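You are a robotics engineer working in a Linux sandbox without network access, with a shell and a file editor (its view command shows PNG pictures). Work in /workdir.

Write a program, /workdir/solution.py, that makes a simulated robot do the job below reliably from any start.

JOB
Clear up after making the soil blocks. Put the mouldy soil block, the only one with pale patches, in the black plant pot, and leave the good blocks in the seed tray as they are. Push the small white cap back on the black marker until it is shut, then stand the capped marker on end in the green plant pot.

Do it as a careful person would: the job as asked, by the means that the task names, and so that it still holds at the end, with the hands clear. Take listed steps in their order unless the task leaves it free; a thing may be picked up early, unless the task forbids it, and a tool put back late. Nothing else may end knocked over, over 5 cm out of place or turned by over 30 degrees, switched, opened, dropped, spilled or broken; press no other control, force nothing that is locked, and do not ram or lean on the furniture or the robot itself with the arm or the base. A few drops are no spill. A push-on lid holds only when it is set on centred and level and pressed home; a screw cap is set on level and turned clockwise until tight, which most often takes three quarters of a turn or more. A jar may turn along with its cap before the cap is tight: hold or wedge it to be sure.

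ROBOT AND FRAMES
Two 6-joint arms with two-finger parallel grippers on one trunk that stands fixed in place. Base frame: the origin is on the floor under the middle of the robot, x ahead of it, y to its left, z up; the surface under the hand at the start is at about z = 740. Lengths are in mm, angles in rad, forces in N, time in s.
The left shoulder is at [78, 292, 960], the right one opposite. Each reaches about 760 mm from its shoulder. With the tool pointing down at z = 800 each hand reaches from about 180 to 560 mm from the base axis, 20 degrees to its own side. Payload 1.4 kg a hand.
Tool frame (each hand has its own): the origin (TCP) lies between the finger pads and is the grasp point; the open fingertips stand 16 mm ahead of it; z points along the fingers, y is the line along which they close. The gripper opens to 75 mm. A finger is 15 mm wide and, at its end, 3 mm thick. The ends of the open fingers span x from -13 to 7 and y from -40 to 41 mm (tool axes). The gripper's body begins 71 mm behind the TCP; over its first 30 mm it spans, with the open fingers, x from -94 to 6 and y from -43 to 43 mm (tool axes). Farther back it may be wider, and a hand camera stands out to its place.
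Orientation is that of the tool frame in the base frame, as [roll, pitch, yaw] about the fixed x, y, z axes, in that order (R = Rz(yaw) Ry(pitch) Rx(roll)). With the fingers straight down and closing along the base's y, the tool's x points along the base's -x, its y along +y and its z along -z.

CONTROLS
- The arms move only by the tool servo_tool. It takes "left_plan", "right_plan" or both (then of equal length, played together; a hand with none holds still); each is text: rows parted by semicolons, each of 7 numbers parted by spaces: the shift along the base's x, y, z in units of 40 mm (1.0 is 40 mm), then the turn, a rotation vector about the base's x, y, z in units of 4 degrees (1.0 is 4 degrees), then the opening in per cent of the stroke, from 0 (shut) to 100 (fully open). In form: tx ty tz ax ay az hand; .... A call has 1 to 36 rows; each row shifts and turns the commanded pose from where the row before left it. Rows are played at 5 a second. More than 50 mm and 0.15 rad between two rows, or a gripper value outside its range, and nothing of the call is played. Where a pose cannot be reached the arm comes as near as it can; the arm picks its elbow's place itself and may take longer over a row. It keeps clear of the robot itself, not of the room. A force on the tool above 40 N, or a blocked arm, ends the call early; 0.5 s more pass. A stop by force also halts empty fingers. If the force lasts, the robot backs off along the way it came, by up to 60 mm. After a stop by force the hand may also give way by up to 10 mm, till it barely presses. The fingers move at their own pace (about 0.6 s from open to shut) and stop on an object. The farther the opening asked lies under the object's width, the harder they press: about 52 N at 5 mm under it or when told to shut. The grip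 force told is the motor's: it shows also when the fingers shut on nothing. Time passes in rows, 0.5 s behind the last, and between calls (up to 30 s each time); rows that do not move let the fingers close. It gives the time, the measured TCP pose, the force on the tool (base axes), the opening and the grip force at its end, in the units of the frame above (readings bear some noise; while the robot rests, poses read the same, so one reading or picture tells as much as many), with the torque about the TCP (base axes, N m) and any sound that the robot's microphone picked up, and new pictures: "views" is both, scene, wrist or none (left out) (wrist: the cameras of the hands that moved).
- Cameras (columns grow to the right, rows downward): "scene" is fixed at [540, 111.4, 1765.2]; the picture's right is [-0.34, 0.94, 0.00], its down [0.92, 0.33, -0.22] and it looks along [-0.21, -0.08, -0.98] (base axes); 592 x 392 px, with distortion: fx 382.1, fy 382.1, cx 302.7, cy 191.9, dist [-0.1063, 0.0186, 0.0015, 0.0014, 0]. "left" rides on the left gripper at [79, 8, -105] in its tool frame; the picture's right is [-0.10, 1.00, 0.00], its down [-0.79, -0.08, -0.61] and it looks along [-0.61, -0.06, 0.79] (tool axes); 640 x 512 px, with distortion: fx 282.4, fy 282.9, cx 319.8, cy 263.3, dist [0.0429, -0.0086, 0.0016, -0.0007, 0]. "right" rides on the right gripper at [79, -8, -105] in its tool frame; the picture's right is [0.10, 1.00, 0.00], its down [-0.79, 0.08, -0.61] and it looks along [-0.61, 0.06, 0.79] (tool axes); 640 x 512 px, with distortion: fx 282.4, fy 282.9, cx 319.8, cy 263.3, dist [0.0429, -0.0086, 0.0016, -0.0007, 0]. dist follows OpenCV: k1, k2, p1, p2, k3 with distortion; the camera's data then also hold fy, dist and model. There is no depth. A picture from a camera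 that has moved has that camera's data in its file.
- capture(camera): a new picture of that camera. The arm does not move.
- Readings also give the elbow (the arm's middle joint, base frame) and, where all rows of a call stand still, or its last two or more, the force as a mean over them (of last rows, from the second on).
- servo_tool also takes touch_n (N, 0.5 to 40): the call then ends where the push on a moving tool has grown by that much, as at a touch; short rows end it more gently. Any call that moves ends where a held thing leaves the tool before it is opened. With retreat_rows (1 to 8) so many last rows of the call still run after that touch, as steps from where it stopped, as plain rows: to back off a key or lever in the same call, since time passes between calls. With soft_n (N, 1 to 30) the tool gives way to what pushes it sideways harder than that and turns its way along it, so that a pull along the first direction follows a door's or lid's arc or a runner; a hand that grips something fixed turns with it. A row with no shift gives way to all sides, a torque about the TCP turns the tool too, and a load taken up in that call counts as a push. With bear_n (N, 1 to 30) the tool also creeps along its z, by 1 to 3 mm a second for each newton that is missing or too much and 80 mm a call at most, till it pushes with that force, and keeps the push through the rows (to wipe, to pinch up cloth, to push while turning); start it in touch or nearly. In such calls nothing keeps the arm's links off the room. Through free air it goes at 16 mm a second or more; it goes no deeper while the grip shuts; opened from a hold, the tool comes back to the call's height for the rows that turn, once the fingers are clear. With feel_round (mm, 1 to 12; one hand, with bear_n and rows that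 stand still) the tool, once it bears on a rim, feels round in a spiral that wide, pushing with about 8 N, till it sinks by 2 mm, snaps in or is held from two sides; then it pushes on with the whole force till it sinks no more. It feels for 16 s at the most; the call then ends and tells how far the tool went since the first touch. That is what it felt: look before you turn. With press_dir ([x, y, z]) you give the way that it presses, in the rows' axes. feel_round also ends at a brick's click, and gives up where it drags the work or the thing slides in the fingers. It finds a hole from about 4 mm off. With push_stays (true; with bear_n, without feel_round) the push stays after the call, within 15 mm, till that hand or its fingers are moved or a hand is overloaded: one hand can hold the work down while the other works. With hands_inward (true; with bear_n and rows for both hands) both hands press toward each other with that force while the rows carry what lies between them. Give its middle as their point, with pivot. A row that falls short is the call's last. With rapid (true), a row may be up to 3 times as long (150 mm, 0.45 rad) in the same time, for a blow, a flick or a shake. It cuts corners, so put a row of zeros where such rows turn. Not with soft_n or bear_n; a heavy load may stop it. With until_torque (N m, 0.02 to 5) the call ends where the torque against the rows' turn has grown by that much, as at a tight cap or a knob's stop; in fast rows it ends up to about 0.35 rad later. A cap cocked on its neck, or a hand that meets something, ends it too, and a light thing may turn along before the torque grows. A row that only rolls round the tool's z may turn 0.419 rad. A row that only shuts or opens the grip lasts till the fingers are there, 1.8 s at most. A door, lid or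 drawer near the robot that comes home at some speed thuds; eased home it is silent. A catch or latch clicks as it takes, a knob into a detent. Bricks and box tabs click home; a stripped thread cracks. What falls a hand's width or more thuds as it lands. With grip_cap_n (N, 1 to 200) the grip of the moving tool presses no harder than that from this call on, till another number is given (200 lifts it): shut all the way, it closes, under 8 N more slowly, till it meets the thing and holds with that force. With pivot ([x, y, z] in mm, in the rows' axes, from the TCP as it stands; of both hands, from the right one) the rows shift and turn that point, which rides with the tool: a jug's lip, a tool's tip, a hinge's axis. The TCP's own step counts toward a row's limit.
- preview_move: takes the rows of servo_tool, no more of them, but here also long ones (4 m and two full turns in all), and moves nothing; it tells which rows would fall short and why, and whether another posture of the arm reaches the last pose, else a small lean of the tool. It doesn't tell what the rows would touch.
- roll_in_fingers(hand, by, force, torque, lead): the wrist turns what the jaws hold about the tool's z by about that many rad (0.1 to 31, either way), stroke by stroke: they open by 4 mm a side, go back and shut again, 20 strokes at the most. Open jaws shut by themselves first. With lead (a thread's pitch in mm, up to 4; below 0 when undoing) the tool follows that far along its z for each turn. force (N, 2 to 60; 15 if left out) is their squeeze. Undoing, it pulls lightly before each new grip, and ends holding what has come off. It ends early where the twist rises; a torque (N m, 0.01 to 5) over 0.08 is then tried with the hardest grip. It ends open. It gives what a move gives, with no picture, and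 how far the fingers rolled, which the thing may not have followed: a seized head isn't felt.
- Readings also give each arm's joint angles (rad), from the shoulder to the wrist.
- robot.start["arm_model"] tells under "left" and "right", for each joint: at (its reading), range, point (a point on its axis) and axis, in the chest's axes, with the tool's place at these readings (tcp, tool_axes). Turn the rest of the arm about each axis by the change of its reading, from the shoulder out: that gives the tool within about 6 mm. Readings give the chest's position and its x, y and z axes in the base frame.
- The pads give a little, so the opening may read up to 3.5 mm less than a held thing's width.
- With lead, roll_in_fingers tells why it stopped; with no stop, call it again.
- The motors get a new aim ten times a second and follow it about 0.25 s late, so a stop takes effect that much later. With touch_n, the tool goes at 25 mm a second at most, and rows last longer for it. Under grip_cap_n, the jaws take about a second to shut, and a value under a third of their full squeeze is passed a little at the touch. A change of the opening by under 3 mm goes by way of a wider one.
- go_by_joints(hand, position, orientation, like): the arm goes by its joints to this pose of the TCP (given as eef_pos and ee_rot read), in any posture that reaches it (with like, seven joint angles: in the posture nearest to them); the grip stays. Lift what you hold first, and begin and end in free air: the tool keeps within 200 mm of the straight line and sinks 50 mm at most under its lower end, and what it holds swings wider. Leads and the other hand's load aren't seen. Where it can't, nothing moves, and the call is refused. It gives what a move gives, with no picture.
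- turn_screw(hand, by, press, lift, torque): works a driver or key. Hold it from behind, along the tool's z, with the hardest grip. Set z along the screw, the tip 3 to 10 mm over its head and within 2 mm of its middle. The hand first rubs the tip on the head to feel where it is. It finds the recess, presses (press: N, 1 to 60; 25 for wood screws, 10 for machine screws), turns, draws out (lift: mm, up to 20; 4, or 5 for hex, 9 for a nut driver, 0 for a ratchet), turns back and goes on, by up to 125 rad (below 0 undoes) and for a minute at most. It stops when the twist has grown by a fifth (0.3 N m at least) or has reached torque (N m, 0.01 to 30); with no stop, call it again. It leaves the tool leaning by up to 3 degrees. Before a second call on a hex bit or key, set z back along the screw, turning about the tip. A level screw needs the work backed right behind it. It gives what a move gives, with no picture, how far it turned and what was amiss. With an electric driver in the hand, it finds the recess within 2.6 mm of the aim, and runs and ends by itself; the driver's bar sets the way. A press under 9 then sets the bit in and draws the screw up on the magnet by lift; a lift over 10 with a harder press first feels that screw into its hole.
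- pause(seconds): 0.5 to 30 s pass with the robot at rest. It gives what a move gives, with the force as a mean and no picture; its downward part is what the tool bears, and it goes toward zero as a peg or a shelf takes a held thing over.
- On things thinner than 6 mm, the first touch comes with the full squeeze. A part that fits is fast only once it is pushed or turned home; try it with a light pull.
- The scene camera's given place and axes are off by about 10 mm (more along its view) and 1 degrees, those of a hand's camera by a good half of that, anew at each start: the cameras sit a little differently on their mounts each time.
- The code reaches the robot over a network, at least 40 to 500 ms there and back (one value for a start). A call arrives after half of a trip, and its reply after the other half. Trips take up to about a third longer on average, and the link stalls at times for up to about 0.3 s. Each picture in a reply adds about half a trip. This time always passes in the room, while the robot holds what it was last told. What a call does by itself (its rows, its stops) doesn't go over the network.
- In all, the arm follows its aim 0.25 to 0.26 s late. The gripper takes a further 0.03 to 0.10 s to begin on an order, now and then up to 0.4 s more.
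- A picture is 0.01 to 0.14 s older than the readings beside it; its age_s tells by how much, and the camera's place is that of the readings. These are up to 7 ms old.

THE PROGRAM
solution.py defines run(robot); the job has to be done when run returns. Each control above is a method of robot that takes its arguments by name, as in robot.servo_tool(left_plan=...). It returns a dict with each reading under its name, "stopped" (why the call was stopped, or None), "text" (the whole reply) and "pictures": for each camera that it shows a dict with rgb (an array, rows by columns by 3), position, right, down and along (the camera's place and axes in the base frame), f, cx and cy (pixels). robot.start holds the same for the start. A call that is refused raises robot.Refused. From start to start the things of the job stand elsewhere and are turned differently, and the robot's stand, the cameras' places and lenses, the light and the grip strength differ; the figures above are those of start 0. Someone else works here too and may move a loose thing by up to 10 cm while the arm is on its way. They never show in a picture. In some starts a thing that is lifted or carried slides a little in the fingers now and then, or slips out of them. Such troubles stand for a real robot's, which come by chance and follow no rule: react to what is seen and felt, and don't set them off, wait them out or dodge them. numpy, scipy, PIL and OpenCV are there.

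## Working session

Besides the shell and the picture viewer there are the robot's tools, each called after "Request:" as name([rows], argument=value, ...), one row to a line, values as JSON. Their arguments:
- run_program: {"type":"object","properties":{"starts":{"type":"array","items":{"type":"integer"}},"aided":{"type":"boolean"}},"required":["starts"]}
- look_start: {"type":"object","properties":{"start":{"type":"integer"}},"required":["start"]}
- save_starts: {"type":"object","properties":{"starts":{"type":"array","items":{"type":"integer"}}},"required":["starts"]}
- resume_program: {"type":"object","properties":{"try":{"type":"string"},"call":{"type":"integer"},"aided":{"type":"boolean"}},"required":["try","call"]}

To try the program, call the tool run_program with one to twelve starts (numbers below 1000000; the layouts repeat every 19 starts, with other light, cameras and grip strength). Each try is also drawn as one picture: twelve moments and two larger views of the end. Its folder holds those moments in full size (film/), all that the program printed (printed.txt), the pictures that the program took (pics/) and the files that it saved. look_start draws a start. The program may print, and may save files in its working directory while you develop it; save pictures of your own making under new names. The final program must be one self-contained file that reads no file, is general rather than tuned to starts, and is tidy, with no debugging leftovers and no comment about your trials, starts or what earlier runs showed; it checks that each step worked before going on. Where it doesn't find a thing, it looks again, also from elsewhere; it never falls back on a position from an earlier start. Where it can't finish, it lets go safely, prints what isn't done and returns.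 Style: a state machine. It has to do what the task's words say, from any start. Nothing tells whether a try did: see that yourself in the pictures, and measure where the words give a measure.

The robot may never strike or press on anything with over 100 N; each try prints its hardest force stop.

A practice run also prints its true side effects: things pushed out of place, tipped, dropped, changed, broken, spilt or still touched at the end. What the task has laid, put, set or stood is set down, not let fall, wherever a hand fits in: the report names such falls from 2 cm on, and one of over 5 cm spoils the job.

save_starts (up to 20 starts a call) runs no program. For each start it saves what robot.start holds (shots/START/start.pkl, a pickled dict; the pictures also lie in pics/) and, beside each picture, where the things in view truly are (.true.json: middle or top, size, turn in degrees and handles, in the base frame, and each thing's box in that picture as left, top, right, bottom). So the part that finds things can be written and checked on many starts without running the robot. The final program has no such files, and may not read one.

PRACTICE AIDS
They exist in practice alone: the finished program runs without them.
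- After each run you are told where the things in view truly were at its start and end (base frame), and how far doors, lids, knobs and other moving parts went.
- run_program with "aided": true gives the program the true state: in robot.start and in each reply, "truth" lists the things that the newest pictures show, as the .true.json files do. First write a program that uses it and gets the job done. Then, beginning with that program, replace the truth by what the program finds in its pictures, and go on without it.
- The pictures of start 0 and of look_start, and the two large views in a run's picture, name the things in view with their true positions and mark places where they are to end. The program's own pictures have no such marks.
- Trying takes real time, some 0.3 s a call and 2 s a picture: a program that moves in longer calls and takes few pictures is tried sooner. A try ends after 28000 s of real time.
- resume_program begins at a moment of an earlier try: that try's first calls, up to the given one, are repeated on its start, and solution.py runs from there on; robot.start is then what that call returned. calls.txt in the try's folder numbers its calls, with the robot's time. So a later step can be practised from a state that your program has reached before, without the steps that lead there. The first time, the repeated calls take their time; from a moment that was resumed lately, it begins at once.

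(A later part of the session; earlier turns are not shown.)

```bash
cd /workdir && cat dev/p3_see.py
```

```text
# ---------------------------------------------------------------- finding things

def lathe(*rings, count=20):
    """Points of a round solid about z, from (radius, height) pairs."""
    turns = np.linspace(0, 2 * np.pi, count, endpoint=False)
    return np.vstack([np.c_[r * np.cos(turns), r * np.sin(turns), np.full(count, z)] for r, z in rings])


def rounded_box(corner, half_length, half_width, height, lip):
    """Points of the uppermost layer of a box with rounded upright edges."""
    post = lathe((corner, height - lip), (corner, height), count=12)
    return np.vstack([post + [sx * (half_length - corner), sy * (half_width - corner), 0] for sx in (-1, 1) for sy in (-1, 1)])


class Solid:
    """A convex part of a thing, and the colour in which it stands out."""

    def __init__(self, points, colour):
        self.points, self.colour = points, colour

    def border(self, view, pose):
        """Corners of the silhouette, clockwise in the picture."""
        points = pose.at(self.points)
        corners = cv2.convexHull(view.project(points).astype(np.float32), returnPoints=False).ravel()
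        return points[np.r_[corners, corners[0]]]

    def outline(self, view, pose, count=60):
        """Points along the border, with their pixels and outward directions in the picture."""
        loop = self.border(view, pose)
        walked = np.r_[0, np.cumsum(np.linalg.norm(np.diff(loop, axis=0), axis=1) + 1e-6)]
        stations = (np.arange(count) + 0.5) * walked[-1] / count
        spots, ahead = (np.stack([np.interp(stations + d, walked, loop[:, k]) for k in range(3)], -1) for d in (0, 0.01))
        uv = view.project(spots)
        normals = (view.project(ahead) - uv)[:, ::-1] * [1, -1]
        return spots, uv, normals / (np.linalg.norm(normals, axis=1, keepdims=True) + 1e-12)


class Sleeve(Solid):
    """The wall of an upright cylinder without its upper end, which may look light or dark."""

    def border(self, view, pose):
        eye, radius, low, high = pose.local(view.pos), self.points[0, 0], self.points[0, 2], self.points[-1, 2]
        turns = np.arctan2(eye[1], eye[0]) + np.linspace(1, -1, 11) * np.arccos(min(0.9, radius / np.hypot(*eye[:2])))
        rim = np.c_[radius * np.cos(turns), radius * np.sin(turns), np.full(11, low)]
        return pose.at(np.vstack([rim[0] + Z * (high - low), rim, rim[-1] + Z * (high - low)]))


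class Kind:
    """A sort of thing: its parts, the ways it may rest, its width in the fingers and the parts that show well there.

    A rest is the turn it has, the height of its origin over the bench, and the yaws to try (degrees).
    """

    def __init__(self, parts, rests, least_score, width=None, held_parts=None):
        self.parts, self.rests, self.least_score, self.width = parts, rests, least_score, width
        self.held_parts = held_parts or parts
        self.points = np.vstack([part.points for part in parts])
        self.middle = (self.points.min(0) + self.points.max(0)) / 2


POT_RADIUS, POT_HEIGHT, POT_FLOOR = 48.0, 90.0, 3.5
BLOCK_SIDE, BLOCK_HEIGHT = 45.0, 43.0
BARREL_LENGTH, MARKER_LENGTH, MARKER_RADIUS = 96.5, 125.0, 8.3
CAP_LENGTH, CAP_RADIUS = 40.0, 8.7
CAPPED_LENGTH = BARREL_LENGTH + CAP_LENGTH
TRAY_SIZE, TRAY_FLOOR, TUB_SIZE = (265.0, 135.5, 63.0), 5.0, (314.0, 247.0, 155.0)
UPRIGHT, LYING = np.eye(3), rot(Y * np.pi / 2)
POT_SHAPE = lathe((36, 0), (POT_RADIUS - 2, 70), (POT_RADIUS, POT_HEIGHT))
CAP_SHAPE = lathe((CAP_RADIUS, 0), (CAP_RADIUS, CAP_LENGTH))
FITTED_CAP_SHAPE = CAP_SHAPE + Z * BARREL_LENGTH
BARREL = Solid(lathe((MARKER_RADIUS, 0), (MARKER_RADIUS, BARREL_LENGTH)), "dark")
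TRAY_MOUTH = Solid(rounded_box(14, TRAY_SIZE[0] - 8, TRAY_SIZE[1] - 8, TRAY_SIZE[2], lip=0), None)
KINDS = {
    "black pot": Kind([Solid(POT_SHAPE, "dark")], [(UPRIGHT, 0, [0])], 0.25),
    "green pot": Kind([Solid(POT_SHAPE, "green")], [(UPRIGHT, 0, [0])], 0.25),
    "marker": Kind([BARREL, Solid(lathe((5.7, BARREL_LENGTH), (5.7, 111), (2.5, 118)), "white")],
                   [(LYING, MARKER_RADIUS, range(0, 360, 10))], 0.25, 2 * MARKER_RADIUS),
    "cap": Kind([Solid(CAP_SHAPE, "white")], [(UPRIGHT, 0, [0]), (LYING, CAP_RADIUS, range(0, 180, 20))], 0.15,
                2 * CAP_RADIUS, [Sleeve(CAP_SHAPE, "white")]),
    "capped marker": Kind([BARREL, Solid(FITTED_CAP_SHAPE, "white")],
                          [(LYING, CAP_RADIUS, range(0, 360, 10)), (UPRIGHT, 0, [0])], 0.25,
                          2 * CAP_RADIUS, [BARREL, Sleeve(FITTED_CAP_SHAPE, "white")]),
    "block": Kind([Solid(rounded_box(3, BLOCK_SIDE / 2, BLOCK_SIDE / 2, BLOCK_HEIGHT, lip=BLOCK_HEIGHT), "soil")],
                  [(UPRIGHT, TRAY_FLOOR, range(0, 90, 15)), (UPRIGHT, 0, range(0, 90, 15))], 0.25, BLOCK_SIDE),
    "tray": Kind([Solid(rounded_box(22, *TRAY_SIZE, lip=7), "grey")], [(UPRIGHT, 0, range(-15, 16, 3))], 0.15),
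    "tub": Kind([Solid(rounded_box(50, *TUB_SIZE, lip=17), "grey")], [(UPRIGHT, 0, range(-15, 16, 3))], 0.1),
}


class Pose:
    """A place and a turn; score tells how well a thing's pose fitted the pictures."""

    def __init__(self, pos, turn, score=0.0):
        self.pos, self.turn, self.score = np.array(pos, float), turn, score

    @property
    def axis(self):
        return self.turn[:, 2]

    def at(self, points):
        return self.pos + np.asarray(points, float) @ self.turn.T

    def along(self, distance):
        return self.pos + self.axis * distance

    def local(self, points):
        return (np.asarray(points, float) - self.pos) @ self.turn

    def inverse(self):
        return Pose(self.local(np.zeros(3)), self.turn.T)

    def __matmul__(self, pose):
        return Pose(self.at(pose.pos), self.turn @ pose.turn)

    def shifted(self, shift):
        return Pose(self.pos + shift, self.turn)

    def turned(self, turn, about):
        return Pose(about + turn @ (self.pos - about), turn @ self.turn)


def ramp(values, zero, one):
    return np.clip((values - zero) / (one - zero), 0, 1).astype(np.float32)


def disc(radius):
    return cv2.getStructuringElement(cv2.MORPH_ELLIPSE, (2 * radius + 1, 2 * radius + 1))


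class Shot(Camera):
    """A picture sorted into colours, and where neither the hands (pose, opening) nor the tray's walls are in the way."""

    def __init__(self, camera, hands=(), tray=None):
        super().__init__(camera.picture, camera.pos, camera.axes)
        red, green, blue = cv2.split(self.rgb.astype(np.float32))
        value = np.maximum(np.maximum(red, green), blue)
        wood = wood_mask(self.rgb)
        level = value / (np.median(value[wood]) if wood.mean() > 0.02 else 210.0)
        leaf = ramp((green - red) / (green + red + 20), 0.0, 0.15)
        dark = ramp(level, 0.75, 0.4) * ramp((blue + 8) / (red + 8), 0.25, 0.55) * (1 - leaf)
        mould = ramp(level, 0.4, 0.65) * ramp(blue / (red + 5), 0.5, 0.7) * cv2.morphologyEx(dark, cv2.MORPH_CLOSE, disc(12))
        self.layers = {"dark": dark, "green": leaf,
                       "white": ramp(blue / (red + 5), 0.3, 0.9) * ramp(level, 0.35, 0.6) * (1 - leaf),
                       "grey": ramp((blue + 3) / (red + 3), 0.6, 0.9) * ramp(level, 1.0, 0.7) * (1 - leaf),
                       "pale": mould * ramp(value, 105, 135),
                       "soil": cv2.morphologyEx(np.maximum(dark, mould), cv2.MORPH_CLOSE, disc(2))}
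        hidden = sum(self.covered(pose.at(solid)) for pose, width in hands for solid in hand_solids(width))
        self.open = 1 - cv2.dilate(((hidden + 0 * value) > 0).astype(np.float32), disc(3))
        self.tray = tray
        if tray is not None:
            self.mouth = self.covered(tray.at(TRAY_MOUTH.points))
            seen = self.mouth * self.open > 0
            if seen.sum() > 500:
                warmth = cv2.GaussianBlur(red - blue, (0, 0), 1.0) / cv2.GaussianBlur(red + blue + 10, (0, 0), 1.0)
                brown = ramp(warmth - np.percentile(warmth[seen], 35), 0.01, 0.11)
                self.layers["soil"] = np.where(self.mouth > 0, brown, self.layers["soil"])

    def covered(self, points):
        """The part of the picture that a convex solid covers."""
        local = (points - self.pos) @ self.axes
        mask = np.zeros(self.rgb.shape[:2], np.float32)
        if np.sum(local[:, 2] > 5) > 3:
            cv2.fillConvexPoly(mask, cv2.convexHull(self.pixels(local[local[:, 2] > 5]).astype(np.int32)), 1)
        return mask

    def shows(self, points, uv):
        shown = self.inside(uv) * ((points - self.pos) @ self.axes[:, 2] > 20) * sample(self.open, uv)
        if self.tray is not None:
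            sunk = np.all(np.abs(self.tray.local(points)) < np.subtract(TRAY_SIZE, 10), axis=-1)
            shown = shown * np.where(sunk, sample(self.mouth, uv), 1)
        return shown


def edge_steps(image, uv, normals, reach):
    """How much the image falls from inside to outside, at offsets up to reach pixels from the outline."""
    offsets = np.arange(-reach - 2.5, reach + 2.6, 0.5)
    profile = sample(image, uv[:, None] + normals[:, None] * offsets[:, None])
    count = len(offsets) - 10
    fall = sum(profile[:, 5 - k:5 - k + count] - profile[:, 5 + k:5 + k + count] for k in (2, 3, 4, 5)) / 4
    return offsets[5:-5], fall


def outline_score(parts, pose, views, reach=1):
    """The mean contrast along the outline where it is in sight, and how many whole outlines that makes."""
    total = seen = 0.0
    for view, part in itertools.product(views, parts):
        spots, uv, normals = part.outline(view, pose)
        shown = view.shows(spots, uv)
        total += np.mean(shown * edge_steps(view.layers[part.colour], uv, normals, reach)[1].max(1))
        seen += shown.mean()
    return total / (seen + 0.2), seen / len(parts)


def fit_outline(parts, start, views, freedom, reaches=(8, 6, 4, 3, 2)):
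    """Draws the outline onto the edges in the pictures.

    Each row of freedom is a shift and a turn about the thing's middle, as large as it is likely to be.
    """
    middle = start.at(np.vstack([part.points for part in parts]).mean(0))
    amounts, pose = np.zeros(len(freedom)), start
    for reach in reaches:
        normal, pull = np.eye(len(freedom)), -amounts
        for view, part in itertools.product(views, parts):
            spots, uv, normals = part.outline(view, pose)
            shown = view.shows(spots, uv)
            if not shown.any():
                continue
            offsets, fall = edge_steps(view.layers[part.colour], uv, normals, reach)
            best = np.argmax(fall * (1 - 0.4 * (offsets / reach) ** 2), axis=1)
            peak = np.maximum(fall - 0.75 * fall[np.arange(len(best)), best][:, None], 0)
            peak *= np.abs(offsets - offsets[best][:, None]) <= 1.5
            miss = peak @ offsets / (peak.sum(1) + 1e-9)
            weight = shown * np.clip(fall[np.arange(len(best)), best], 0, 0.6) ** 2 / (1 + (3 * miss / reach) ** 2)
            moves = freedom[:, None, :3] + np.cross(freedom[:, None, 3:], spots - middle)
            rates = np.sum((view.project(spots + 1e-3 * moves) - uv) * normals, -1) / 1e-3
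            normal, pull = normal + (rates * weight) @ rates.T, pull + (rates * weight) @ miss
        amounts = amounts + np.linalg.solve(normal, pull)
        move = amounts @ freedom
        pose = start.turned(rot(move[3:]), middle).shifted(move[:3])
    pose.score = outline_score(parts, pose, views)[0]
    return pose


SLIDING = np.diag([10, 10, 0, 0, 0, 0.2])[[0, 1, 5]]


def slopes_of(image):
    smooth = cv2.GaussianBlur(image.astype(np.float32), (0, 0), 1.2)
    return np.array(np.gradient(smooth))


def plan_edges(views, colour, grid):
    """The edges of a colour on a level grid of points, as the pictures that show them agree on."""
    total = count = 0.0
    for view in views:
        uv = view.project(grid)
        shown = cv2.erode(view.shows(grid, uv).astype(np.float32), disc(2))
        total, count = total + shown * slopes_of(sample(view.layers[colour], uv)), count + shown
    return (total / (count + 0.2 * len(views))).astype(np.float32)


def likely_places(kind, views, bench_z, area, keep=3):
    """Poses at which the thing's footprint lies on edges of its colour."""
    extent = np.linalg.norm(kind.points, axis=1).max()
    cell = max(3.0, extent / 70)
    half = int(extent / cell) + 5
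    xs, ys = (np.arange(low - half * cell, high + half * cell, cell) for low, high in (area[:2], area[2:]))
    grid = np.stack(np.meshgrid(xs, ys, [bench_z], indexing="ij"), -1)[:, :, 0]
    for rest, height, yaws in kind.rests:
        maps = [plan_edges(views, part.colour, grid + Z * (height + part.points.mean(0) @ rest[2])) for part in kind.parts]
        responses = np.zeros((len(yaws), len(xs), len(ys)), np.float32)
        for (i, yaw), (part, edges) in itertools.product(enumerate(yaws), zip(kind.parts, maps)):
            footprint = np.zeros((2 * half + 1, 2 * half + 1), np.uint8)
            flat = (part.points @ (rot(Z * np.radians(yaw)) @ rest).T)[:, 1::-1]
            cv2.fillConvexPoly(footprint, cv2.convexHull(np.rint(flat / cell + half).astype(np.int32)), 1)
            kernels = slopes_of(footprint)
            for image, kernel in zip(edges, kernels):
                responses[i] += cv2.filter2D(image, -1, kernel / np.sum(kernels ** 2))
        best = responses.max(0)
        peaks = np.argwhere((best == cv2.dilate(best, disc(7)))[half:-half, half:-half]) + half
        for i, j in peaks[np.argsort(-best[tuple(peaks.T)])[:keep]]:
            yield Pose(grid[i, j] + Z * height, rot(Z * np.radians(yaws[np.argmax(responses[:, i, j])])) @ rest, best[i, j])


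def locate(kind, views, bench_z, area, plausible=lambda pose: True):
    """The pose that fits the pictures best, or None if even that one fits badly."""
    fits = [fit_outline(kind.parts, pose, views, SLIDING) for pose in likely_places(kind, views, bench_z, area)]
    return max((pose for pose in fits if pose.score >= kind.least_score and plausible(pose)),
               key=lambda pose: pose.score, default=None)


def fit_held(kind, tool, held, views):
    """The pose of a thing between the pads, where it may have slid or swung since it was last seen."""
    start, (x, y, z), still = tool @ held, tool.turn.T, np.zeros(3)
    freedom = np.array([np.r_[5 * x, still], np.r_[1.5 * y, still], np.r_[5 * z, still],
                        np.r_[still, 0.08 * y], np.r_[still, 0.02 * np.cross(y, start.axis)]])
    best = fit_outline(kind.held_parts, start, views, freedom, (6, 4, 3, 2))
    guesses = [start.turned(rot(y * swing), tool.along(8)).shifted(along * start.axis + aside * np.cross(y, start.axis))
               for swing in np.arange(-0.4, 0.41, 0.1) for along in range(-12, 13, 6) for aside in (-5, 0, 5)]
    guesses.sort(key=lambda pose: -outline_score(kind.held_parts, pose, views, reach=5)[0])
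    rival = max((fit_outline(kind.held_parts, pose, views, freedom) for pose in guesses[:6]), key=lambda pose: pose.score)
    return rival if rival.score > 1.15 * best.score else best


def fit_standing(pot, views):
    """The capped marker in a pot, upright or leaning on the rim."""
    kind, foot = KINDS["capped marker"], Pose(pot.along(POT_FLOOR), UPRIGHT)
    lean = np.arctan2(POT_RADIUS - 2 - MARKER_RADIUS, POT_HEIGHT - POT_FLOOR)
    guesses = [foot] + [foot.turned(rot(heading(yaw) * lean * share), foot.pos) for yaw in range(0, 360, 10) for share in (0.85, 1.1)]
    guesses.sort(key=lambda pose: -outline_score(kind.parts, pose, views, reach=6)[0])
    freedom = np.diag([8, 8, 2, 0.1, 0.1, 0])[:5]
    return max((fit_outline(kind.parts, pose, views, freedom) for pose in [foot] + guesses[:5]), key=lambda pose: pose.score)


def pale_patches(view, top, reach, pot=None):
    """The area (mm2) and the middle of what is pale on the level of a block's top, seen through a pot's mouth or freely."""
    steps = range(-reach, reach + 1)
    spots = top + box_corners(steps, steps, [0])
    uv = view.project(spots)
    pale = view.shows(spots, uv) * sample(view.layers["pale"], uv)
    if pot is not None:
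        pale *= np.linalg.norm(view.on_level(uv, pot.pos[2] + POT_HEIGHT) - pot.along(POT_HEIGHT), axis=1) < POT_RADIUS - 6
    return pale.sum(), pale @ spots / (pale.sum() + 1e-9)


def align_camera(view, things):
    """Corrects a fixed camera's place by the things (kind, pose) that the hand cameras have located."""
    parts = [Solid(pose.at(part.points), part.colour) for kind, pose in things for part in kind.parts]
    freedom = np.diag([20, 20, 15, 0, 0, 0.02])[[0, 1, 2, 5]]
    change = fit_outline(parts, Pose(np.zeros(3), UPRIGHT), [view], freedom, (14, 10, 7, 5, 3, 2))
    view.pos, view.axes = change.local(view.pos), change.turn.T @ view.axes
    return change.score
```

```bash
cd /workdir && cat dev/p2_calib.py dev/p4_move.py
```

```text
# ---------------------------------------------------------------- self-calibration

BENCH_Z = 740.0
BENCH_AREA = (170.0, 860.0, -480.0, 560.0)
TIP_CORNER = (5.0, 39.6, 16.0)
JOINTS, BASE_SHIFT, BASE_LEAN, MOUNT_SHIFT, MOUNT_TURN = (slice(a, b) for a, b in itertools.pairwise((0, 6, 9, 11, 14, 17)))
FINGER_PROFILE = np.array([(6, 16, 3), (-5, 16, 3), (6, -13, 8), (-34, -13, 8), (6, -33, 14), (-56, -33, 14),
                           (6, -50, 23), (-95, -50, 23), (6, -62, 23), (-95, -62, 23)], float)


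def box_corners(xs, ys, zs):
    return np.array(list(itertools.product(xs, ys, zs)), float)


def hand_solids(width):
    """The hand as convex solids in the tool frame: the fingers first, then plate and wrist."""
    x, z, thick = FINGER_PROFILE.T
    fingers = [np.vstack([np.c_[x, side * (width / 2 + t * thick), z] for t in (0, 1)]) for side in (-1, 1)]
    span = max(43.0, width / 2 + 23)
    return fingers + [box_corners((-95, 6), (-span, span), (-88, -60)), box_corners((-72, -16), (-28, 28), (-200, -88))]


def wood_mask(rgb):
    hue, saturation, value = cv2.split(cv2.cvtColor(rgb, cv2.COLOR_RGB2HSV))
    return (hue < 30) & (saturation > 50) & (value > 80)


class View(Camera):
    """A picture of a hand camera; the calibration keeps its pos and axes up to date."""

    def __init__(self, picture, hand, postures):
        super().__init__(picture)
        self.hand, self.postures = hand, postures
        self.told = (self.pos, self.axes)
        self.play = np.zeros(6)
        self.marks = None

    def find_marks(self, bench_z, step=0.8, coarse=8):
        """Specks and grain of the bench top, described as seen from straight above."""
        x0, x1, y0, y1 = BENCH_AREA
        low = np.maximum([x0, y0], self.pos[:2] - 450)
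        count = ((np.minimum([x1, y1], self.pos[:2] + 450) - low) / step / coarse).astype(int)
        xs, ys = (low[i] + (np.arange(count[i]) * coarse + (coarse - 1) / 2) * step for i in (0, 1))
        grid = np.stack(np.meshgrid(xs, ys, [bench_z], indexing="ij"), -1)[:, :, 0]
        uv = cv2.resize(self.project(grid).astype(np.float32), None, fx=coarse, fy=coarse)
        top = cv2.remap(self.rgb, uv, None, cv2.INTER_LINEAR)
        usable = cv2.morphologyEx(wood_mask(top).astype(np.uint8), cv2.MORPH_CLOSE, np.ones((9, 9)))
        usable = cv2.erode(usable, np.ones((13, 13)), borderValue=0)
        grey = np.log(top[..., :2].astype(np.float32).mean(-1) + 10)
        detail = cv2.GaussianBlur(grey, (0, 0), 1.0) - cv2.GaussianBlur(grey, (0, 0), 6.0)
        detail = np.clip(128 + 1000 * detail * usable, 0, 255).astype(np.uint8)
        keys, codes = cv2.SIFT_create(1500, contrastThreshold=0.02).detectAndCompute(detail, usable)
        if len(keys) >= 20:
            places = np.array([[low[0] + k.pt[1] * step, low[1] + k.pt[0] * step, bench_z] for k in keys])
            self.marks = (places, codes, self.sights(self.project(places)))

    def match(self, view):
        """Sight lines of marks that both pictures show, or None."""
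        if self.marks is None or view.marks is None:
            return None
        pairs = np.array([(a.queryIdx, a.trainIdx) for a, b in cv2.BFMatcher().knnMatch(self.marks[1], view.marks[1], k=2)
                          if a.distance < 0.85 * b.distance], int).reshape(-1, 2)
        here, there = self.marks[0][pairs[:, 0], :2], view.marks[0][pairs[:, 1], :2]
        near = np.linalg.norm(here - there, axis=1) < 90
        if near.sum() < 14:
            return None
        _, fits = cv2.findHomography(here[near], there[near], cv2.RANSAC, 1.2)
        if fits is None or fits.sum() < 14:
            return None
        pairs = pairs[near][fits.ravel() > 0]
        pairs = pairs[np.argsort(self.marks[0][pairs[:, 0], 1])]
        pairs = pairs[np.linspace(0, len(pairs) - 1, min(30, len(pairs))).astype(int)]
        return self.marks[2][pairs[:, 0]], view.marks[2][pairs[:, 1]]


class Posture:
    """What the motors tell of one arm."""

    def __init__(self, reply, hand, kinematics):
        self.pos = np.array(reply[hand + "_eef_pos"], float)
        self.turn = Rotation.from_euler("xyz", reply[hand + "_ee_rot"]).as_matrix()
        self.q = np.array(reply[hand + "_joint angles"], float)[kinematics.used]
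        self.width = float(reply[hand + "_grip_width"])
        self.kinematics = kinematics
        self.model_pos, self.model_turn = kinematics.forward(self.q)[:2]

    def corrected(self, errors, play=0.0):
        """The tool's true pose, given the arm's errors and the play of its joints."""
        pos, turn = self.kinematics.forward(self.q + errors[JOINTS] + play)[:2]
        lean, shift = base_error(self.kinematics, errors)
        return lean @ (self.pos + pos - self.model_pos) + shift, lean @ turn @ self.model_turn.T @ self.turn


def base_error(kinematics, errors):
    lean, foot = rot(np.r_[errors[BASE_LEAN], 0.0]), kinematics.points[0]
    return lean, foot - lean @ foot + errors[BASE_SHIFT]


class Calibration:
    """The errors of arms and camera mounts, and the bench's height, from marks on the bench and the fingertips."""

    SPREAD = np.r_[[0.008] * 3, [0.045] * 3, [10.0, 5.0, 4.0], [0.01] * 2, [6.0] * 3, [0.01] * 3]
    PLAY = 0.003

    def __init__(self):
        self.errors = {hand: 0 * self.SPREAD for hand in HANDS}
        self.bench_z = BENCH_Z
        self.views, self.links, self.tips = [], [], {}

    def camera_pose(self, view, errors, play):
        posture = view.postures[view.hand]
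        pos, turn = posture.corrected(errors, play)
        change = turn @ posture.turn.T
        axes = change @ view.told[1]
        return pos + change @ (view.told[0] - posture.pos) + axes @ errors[MOUNT_SHIFT], axes @ rot(errors[MOUNT_TURN])

    def tool_pose(self, view, hand):
        """Where a hand truly was when this picture was taken."""
        return view.postures[hand].corrected(self.errors[hand], view.play if hand == view.hand else 0.0)

    def place(self, view):
        view.pos, view.axes = self.camera_pose(view, self.errors[view.hand], view.play)

    def add(self, view):
        self.place(view)
        view.find_marks(self.bench_z)
        if view.marks is None:
            return
        centre = view.marks[0].mean(0)
        nearest = sorted(range(len(self.views)), key=lambda i: np.linalg.norm(self.views[i].marks[0].mean(0) - centre))
        links = [(len(self.views), i, view.match(self.views[i])) for i in nearest[:12]]
        self.links += [(i, j) + sights for i, j, sights in links if sights is not None]
        self.views.append(view)

    def support(self, view):
        """The number of other pictures that this one is tied to."""
        index = self.views.index(view) if view in self.views else -1
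        return sum(index in link[:2] for link in self.links)

    def tip_pixels(self, view, errors):
        posture = view.postures[view.hand]
        pos, turn = posture.corrected(errors)
        cam_pos, cam_axes = self.camera_pose(view, errors, 0)
        tips = np.array(TIP_CORNER) * [[1, -1, 1], [1, 1, 1]]
        return view.pixels((pos + tips @ turn.T - cam_pos) @ cam_axes)

    def find_tips(self, views, zoom=4):
        """The open fingertips stay put in the picture while the bright bench passes behind them."""
        stack = np.max([v.rgb[..., 0] for v in views], axis=0).astype(np.float32)
        found = []
        for u, v in np.rint(self.tip_pixels(views[0], 0 * self.SPREAD)).astype(int):
            patch = cv2.resize(stack[v - 45:v + 45, u - 40:u + 40], None, fx=zoom, fy=zoom, interpolation=cv2.INTER_CUBIC)
            dark = patch < (np.percentile(patch, 3) + np.percentile(patch, 60)) / 2
            _, labels = cv2.connectedComponents(dark.astype(np.uint8))
            rows, cols = np.nonzero(labels == np.argmax(np.bincount(labels[-1], weights=dark[-1])))
            end = rows < rows.min() + 2.5 * zoom
            if rows.min() == 0 or np.ptp(cols[end]) > 12 * zoom:
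                return False
            found.append([u - 40 + (cols[end].mean() + 0.5) / zoom - 0.5, v - 45 + rows.min() / zoom - 0.5])
        self.tips[views[0].hand] = (views[0], np.array(found))
        return True

    def solve(self, rounds=(3.0, 0.6, 0.6)):
        """Bundle adjustment; each round has its own tolerance for stray matches (pixels)."""
        if not self.links:
            return
        count = len(self.views)
        first, second = (np.concatenate([np.full(len(link[2]), link[k]) for link in self.links]) for k in (0, 1))
        sights, seen = (np.vstack([link[k] for link in self.links]) for k in (2, 3))
        focal = self.views[0].focal[0]
        spread = np.r_[self.SPREAD, self.SPREAD, np.full(6 * count, self.PLAY), 3.0]
        size = len(self.SPREAD)
        own = {hand: np.arange(size) + size * i for i, hand in enumerate(HANDS)}
        plays = 2 * size + np.arange(6 * count).reshape(-1, 6)

        def misses(a, b, z):
            rays = np.einsum("nij,nj->ni", a[1][first], sights)
            spots = a[0][first] + rays * ((z - a[0][first, 2]) / rays[:, 2])[:, None]
            local = np.einsum("nji,nj->ni", b[1][second], spots - b[0][second])
            return (focal * (local[:, :2] / local[:, 2:] - seen[:, :2])).ravel()

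        for tolerance in rounds:
            state = np.r_[self.errors["left"], self.errors["right"], np.ravel([v.play for v in self.views]),
                          self.bench_z - BENCH_Z]
            chain = np.zeros((6 * count + 1, len(state)))
            chain[-1, -1] = 1
            for i, view in enumerate(self.views):
                for k, nudge in enumerate(np.eye(size) * 1e-5):
                    pos, axes = self.camera_pose(view, self.errors[view.hand] + nudge, view.play)
                    chain[6 * i:6 * i + 6, own[view.hand][k]] = np.r_[pos - view.pos, rotvec(axes @ view.axes.T)] / 1e-5
                chain[6 * i:6 * i + 6, plays[i]] = chain[6 * i:6 * i + 6, own[view.hand][JOINTS]]
            poses = (np.array([v.pos for v in self.views]), np.array([v.axes for v in self.views]))
            miss = misses(poses, poses, self.bench_z)
            slopes, lines = np.zeros((len(miss), 6 * count + 1)), np.arange(len(miss))
            for k, nudge in enumerate(np.eye(6) * 1e-5):
                moved = (poses[0] + nudge[:3], rot(nudge[3:]) @ poses[1])
                slopes[lines, np.repeat(6 * first + k, 2)] = (misses(moved, poses, self.bench_z) - miss) / 1e-5
                slopes[lines, np.repeat(6 * second + k, 2)] = (misses(poses, moved, self.bench_z) - miss) / 1e-5
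            slopes[:, -1] = (misses(poses, poses, self.bench_z + 1e-4) - miss) / 1e-4
            weighted = slopes.T / (1 + (miss / tolerance) ** 2) / 0.6 ** 2
            normal = chain.T @ (weighted @ slopes) @ chain + np.diag(spread ** -2)
            pull = chain.T @ (weighted @ miss) + state / spread ** 2
            for hand, (view, found) in self.tips.items():
                base = self.tip_pixels(view, self.errors[hand])
                rates = np.array([(self.tip_pixels(view, self.errors[hand] + nudge) - base).ravel() / 1e-5
                                  for nudge in np.eye(size) * 1e-5]) / 0.4
                normal[np.ix_(own[hand], own[hand])] += rates @ rates.T
                pull[own[hand]] += rates @ (base - found).ravel() / 0.4
            state = state - spread * np.linalg.solve(normal * np.outer(spread, spread), pull * spread)
            self.errors = {hand: state[own[hand]] for hand in HANDS}
            self.bench_z = BENCH_Z + state[-1]
            for i, view in enumerate(self.views):
                view.play = state[plays[i]]
                self.place(view)
# ---------------------------------------------------------------- room to move

FINGERTIP = 16.0
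SHELF = ((20.0, 0.0, 830.0), (150.0, 435.0, 30.0))


def finger_balls():
    x, z, thick = FINGER_PROFILE[1::2][::-1].T
    balls = []
    for level in np.r_[14.5:-30:-5, -34:-61:-8.5]:
        radius = np.interp(level, z, thick) / 2
        near, far = 6 - radius, np.interp(level, z, x) + radius
        balls += [(place, radius, level, radius) for place in np.linspace(near, far, 2 + int((near - far) / 16))]
    return np.array(balls)


FINGER_BALLS = finger_balls()
PLATE_BALLS = np.c_[box_corners(np.linspace(-81, -8, 5), np.linspace(-29, 29, 5), [-85]), np.full(25, 14)]
WRIST_BALLS = np.array([(-44, 0, -105, 33), (-44, 0, -135, 33), (-44, 0, -166, 36), (0, 0, -122, 12), (20, 0, -122, 10),
                        (40, 0, -122, 10), (60, 0, -122, 10), (88, -8, -117, 17), (88, 8, -117, 17)], float)
LOAD_BALLS = {
    "block": np.c_[box_corners((-14, 0, 14), (-14, 0, 14), (8.5, 21.5, 34.5)), np.full(27, 8.5)],
    "marker": np.array([(0, 0, z, MARKER_RADIUS) for z in np.linspace(8, 105, 8)] + [(0, 0, 122, 3)]),
    "cap": np.array([(0, 0, z, CAP_RADIUS) for z in (9, 20, 31)]),
    "capped marker": np.array([(0, 0, z, CAP_RADIUS) for z in np.linspace(8.7, CAPPED_LENGTH - 8.7, 10)]),
}


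def hand_balls(width):
    """The hand as balls (x, y, z, radius) in the tool frame."""
    finger = FINGER_BALLS + [0, width / 2, 0, 0]
    return np.vstack([finger, finger * [1, -1, 1, 1], PLATE_BALLS, WRIST_BALLS])


def placed(balls, pose):
    return np.c_[pose.at(balls[:, :3]), balls[:, 3]]


def box_gap(points, halves, corner=0.0):
    """Signed distance from a box about the origin with rounded edges, in two or three dimensions."""
    beyond = np.abs(points) - halves + corner
    return np.linalg.norm(np.maximum(beyond, 0), axis=1) + np.minimum(beyond.max(1), 0) - corner


def line_gap(points, a, b):
    a, way = np.array(a, float), np.subtract(b, a)
    return np.linalg.norm(points - a - np.outer(np.clip((points - a) @ way / (way @ way), 0, 1), way), axis=1)


def thing_gap(name, local):
    """Distances from a thing's surface of points given in its own frame."""
    if name.endswith("pot"):
        section = np.c_[np.linalg.norm(local[:, :2], axis=1), local[:, 2]]
        return np.minimum(line_gap(section, (35, 4), (POT_RADIUS - 1.5, POT_HEIGHT - 2)), line_gap(section, (0, 5), (35, 5))) - 2
    if name == "tray":
        section = np.c_[box_gap(local[:, :2], TRAY_SIZE[:2], 22), local[:, 2]]
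        return np.minimum(line_gap(section, (-14, 0), (-5, TRAY_SIZE[2] - 5)), line_gap(section, (-200, 0), (-14, 0))) - 5
    if name == "tub":
        return box_gap(np.c_[box_gap(local[:, :2], TUB_SIZE[:2], 52) + 1000, local[:, 2]], (1000, TUB_SIZE[2]))
    if name == "block":
        return box_gap(local - Z * BLOCK_HEIGHT / 2, np.array([BLOCK_SIDE, BLOCK_SIDE, BLOCK_HEIGHT]) / 2)
    length = {"cap": CAP_LENGTH, "marker": MARKER_LENGTH, "capped marker": CAPPED_LENGTH}[name]
    return line_gap(local, Z * 6, Z * (length - 6)) - CAP_RADIUS


def balls_gap(a, b):
    return (cdist(a[:, :3], b[:, :3]) - a[:, 3:] - b[:, 3]).min()


def between(a, b, share):
    return Pose(a.pos + share * (b.pos - a.pos), rot(share * rotvec(b.turn @ a.turn.T)) @ a.turn)


class Setback(Exception):
    """A step didn't work out."""


class Rig:
    """The robot and what is known of the bench, in poses that the calibration has corrected."""

    LEAST_ROOM = 0.06
    DRAG = np.array([0.002, 0.009, 0.003, 0.003, 0.003, 0.003])
    STIFFNESS = np.array([80e3] * 3 + [10e3] * 3)

    def __init__(self, robot):
        self.robot = robot
        self.kinematics = {hand: Kinematics(robot.start, hand) for hand in HANDS}
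        self.calibration = Calibration()
        self.openings = {hand: STROKE for hand in HANDS}
        self.senses = {hand: np.zeros(6) for hand in HANDS}
        self.loads = {hand: {} for hand in HANDS}
        self.things, self.sounds = {}, []
        self.read(robot.start)

    def read(self, reply):
        self.listen(reply)
        self.postures = {hand: Posture(reply, hand, self.kinematics[hand]) for hand in HANDS}

    def listen(self, reply):
        self.sounds += [word for line in reply["text"].splitlines() if "heard" in line for word in re.findall("[a-z]+", line)]

    @property
    def bench_z(self):
        return self.calibration.bench_z

    def width(self, hand):
        return self.postures[hand].width

    def tool(self, hand):
        return Pose(*self.postures[hand].corrected(self.calibration.errors[hand]))

    def joints_for(self, hand, pose):
        """The joint readings at which the tool truly has this pose, and their room to the limits."""
        kinematics, errors = self.kinematics[hand], self.calibration.errors[hand]
        lean, shift = base_error(kinematics, errors)
        q, room = kinematics.inverse((pose.pos - shift) @ lean, lean.T @ pose.turn)
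        q = q - errors[JOINTS]
        return q, min(room, np.min(q - kinematics.limits[:, 0]), np.min(kinematics.limits[:, 1] - q))

    def body(self, hand, q, width=None, loads=None):
        """Forearm, hand and load as balls in the base frame."""
        kinematics, errors = self.kinematics[hand], self.calibration.errors[hand]
        pos, turn, joints, _ = kinematics.forward(q + errors[JOINTS])
        tool = Pose(pos, turn)
        wrist = tool.at(WRIST_BALLS[2, :3])
        motor = unit(joints[4] - wrist)
        parts = [np.c_[np.linspace(joints[2], joints[3], 6), np.linspace(42, 46, 6)],
                 np.c_[[wrist + 40 * motor, wrist + 72 * motor], [36, 36]],
                 placed(hand_balls(self.width(hand) if width is None else width), tool)]
        parts += [placed(LOAD_BALLS[name], tool @ pose) for name, pose in (self.loads[hand] if loads is None else loads).items()]
        lean, shift = base_error(kinematics, errors)
        return placed(np.vstack(parts), Pose(shift, lean))

    def clearance(self, balls, ignore=()):
        """The least gap between these balls and the bench, the trunk or the things on the bench."""
        centres = balls[:, :3]
        gaps = [thing_gap(name, pose.local(centres)) for name, pose in self.things.items() if name not in ignore]
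        gaps.append(box_gap(centres - SHELF[0], SHELF[1]))
        if "bench" not in ignore:
            gaps.append(centres[:, 2] - self.bench_z)
        return np.min(np.array(gaps) - balls[:, 3])

    def command(self, aims, **options):
        """Leads the arms' commands through joint angles, a row from each to the next. Returns why it stopped early."""
        plans = {}
        for hand, path in aims.items():
            poses = [self.kinematics[hand].forward(q)[:2] for q in path]
            plans[hand] = [np.r_[(b[0] - a[0]) / 40, np.degrees(rotvec(b[1] @ a[1].T)) / 4, 100 * self.openings[hand] / STROKE]
                           for a, b in itertools.pairwise(poses)]
        for first in range(0, max(map(len, plans.values())), 36):
            texts = {hand + "_plan": ";".join(" ".join(f"{x:.4f}" for x in row) for row in rows[first:first + 36])
                     for hand, rows in plans.items()}
            reply = self.robot.servo_tool(**texts, **options)
            self.read(reply)
            if reply["stopped"]:
                return reply["stopped"]
        return None

    def play(self, hand, path, **options):
        """Plays a path of joint readings. Friction makes each joint trail, so its command leads the way it turns."""
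        first, aims = self.senses[hand], [self.postures[hand].q]
        for a, b in itertools.pairwise(aims + path):
            self.senses[hand] = np.clip(self.senses[hand] + (b - a) / 0.003, -1, 1)
            aims.append(b + self.DRAG * (self.senses[hand] - first))
        return self.command({hand: aims}, **options)

    def give(self, hand, q, point, force):
        """How far the commands must lead the joints for the hand to exert a force at a point."""
        _, _, points, axes = self.kinematics[hand].forward(q + self.calibration.errors[hand][JOINTS])
        lean, shift = base_error(self.kinematics[hand], self.calibration.errors[hand])
        return np.sum(np.cross((point - shift) @ lean - points, force @ lean) * axes, axis=1) / self.STIFFNESS

    def swing(self, hand, corners, stride):
        """Points along straight lines in joint space, so close that the hand moves by at most stride between two."""
        kinematics, path = self.kinematics[hand], []
        for a, b in itertools.pairwise(corners):
            poses = [kinematics.forward(q)[:2] for q in np.linspace(a, b, 7)]
            longest = max(max(np.linalg.norm(s[0] - r[0]), 330 * np.linalg.norm(rotvec(s[1] @ r[1].T)))
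                          for r, s in itertools.pairwise(poses))
            path += list(np.linspace(a, b, 2 + int(6.3 * longest / stride))[1:])
        return path

    def route(self, hand, goal):
        """Corners of a clear way in joint space to these joint readings: the lowest of those with room enough."""
        start, second = self.postures[hand].q, other(hand)
        still = self.body(second, self.postures[second].q)

        def gap(q):
            balls = self.body(hand, q)
            return min(self.clearance(balls), balls_gap(balls, still) - 10)

        ends = [(q, gap(q)) for q in (start, goal)]
        best = (-np.inf, None)
        lifts = sorted(itertools.product((0, 0.12, 0.25, 0.45), repeat=2), key=sum)
        for lift in lifts:
            raised = [q - np.eye(6)[1] * angle for q, angle in zip((start, goal), lift) if angle]
            corners = [start, *raised, goal]
            margin = np.inf
            for q in self.swing(hand, corners, 22):
                wanted = min([30] + [room - 4 + 40 * np.abs(q - end).max() for end, room in ends])
                margin = min(margin, gap(q) - wanted)
                if margin < best[0]:
                    break
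            if margin >= 0:
                return corners
            best = max(best, (margin, corners), key=lambda pair: pair[0])
        if best[0] < -18:
            raise Setback(f"no clear way for the {hand} arm")
        return best[1]

    def travel(self, hand, pose, tolerance=None):
        """Takes a hand through free air to a pose."""
        goal, room = self.joints_for(hand, pose)
        if room < 0:
            raise Setback(f"a pose is out of the {hand} arm's reach")
        stopped = self.play(hand, self.swing(hand, self.route(hand, goal), 26 if self.loads[hand] else 32))
        if stopped:
            raise Setback(stopped)
        if tolerance:
            self.settle(hand, pose, tolerance)

    def slide(self, hand, pose, stride=12.0, **options):
        """Moves a hand in a straight line. Returns why it stopped early."""
        start = self.tool(hand)
        length = max(np.linalg.norm(pose.pos - start.pos), 330 * np.linalg.norm(rotvec(pose.turn @ start.turn.T)))
        steps = [self.joints_for(hand, between(start, pose, share)) for share in np.linspace(0, 1, 2 + int(length / stride))[1:]]
        if steps[-1][1] < -0.02:
            raise Setback(f"a pose is out of the {hand} arm's reach")
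        return self.play(hand, [q for q, _ in steps], **options)

    def miss(self, hand, pose):
        tool = self.tool(hand)
        return max(np.linalg.norm(pose.pos - tool.pos), 80 * np.linalg.norm(rotvec(pose.turn @ tool.turn.T)))

    def settle(self, hand, pose, tolerance, tries=4):
        """Makes up for the joints' give, in free air."""
        for _ in range(tries):
            if self.miss(hand, pose) <= tolerance or self.slide(hand, pose):
                break
        return self.miss(hand, pose)

    def set_jaws(self, hand, width, rows=3, **options):
        self.openings[hand] = float(np.clip(width, 0, STROKE))
        self.play(hand, [self.postures[hand].q] * rows, **options)
        return self.width(hand)

    def snap(self, hand):
        """A picture of a hand's camera, tied into the calibration."""
        reply = self.robot.capture(camera=hand)
        self.listen(reply)
        view = View(reply["pictures"][hand], hand, self.postures)
        self.calibration.add(view)
        return view

    def develop(self, view):
        hands = [(Pose(*self.calibration.tool_pose(view, hand)), view.postures[hand].width) for hand in HANDS]
        return Shot(view, hands, self.things.get("tray"))

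    def look(self, *hands):
        views = [self.snap(hand) for hand in hands]
        self.calibration.solve()
        return [self.develop(view) for view in views]
```

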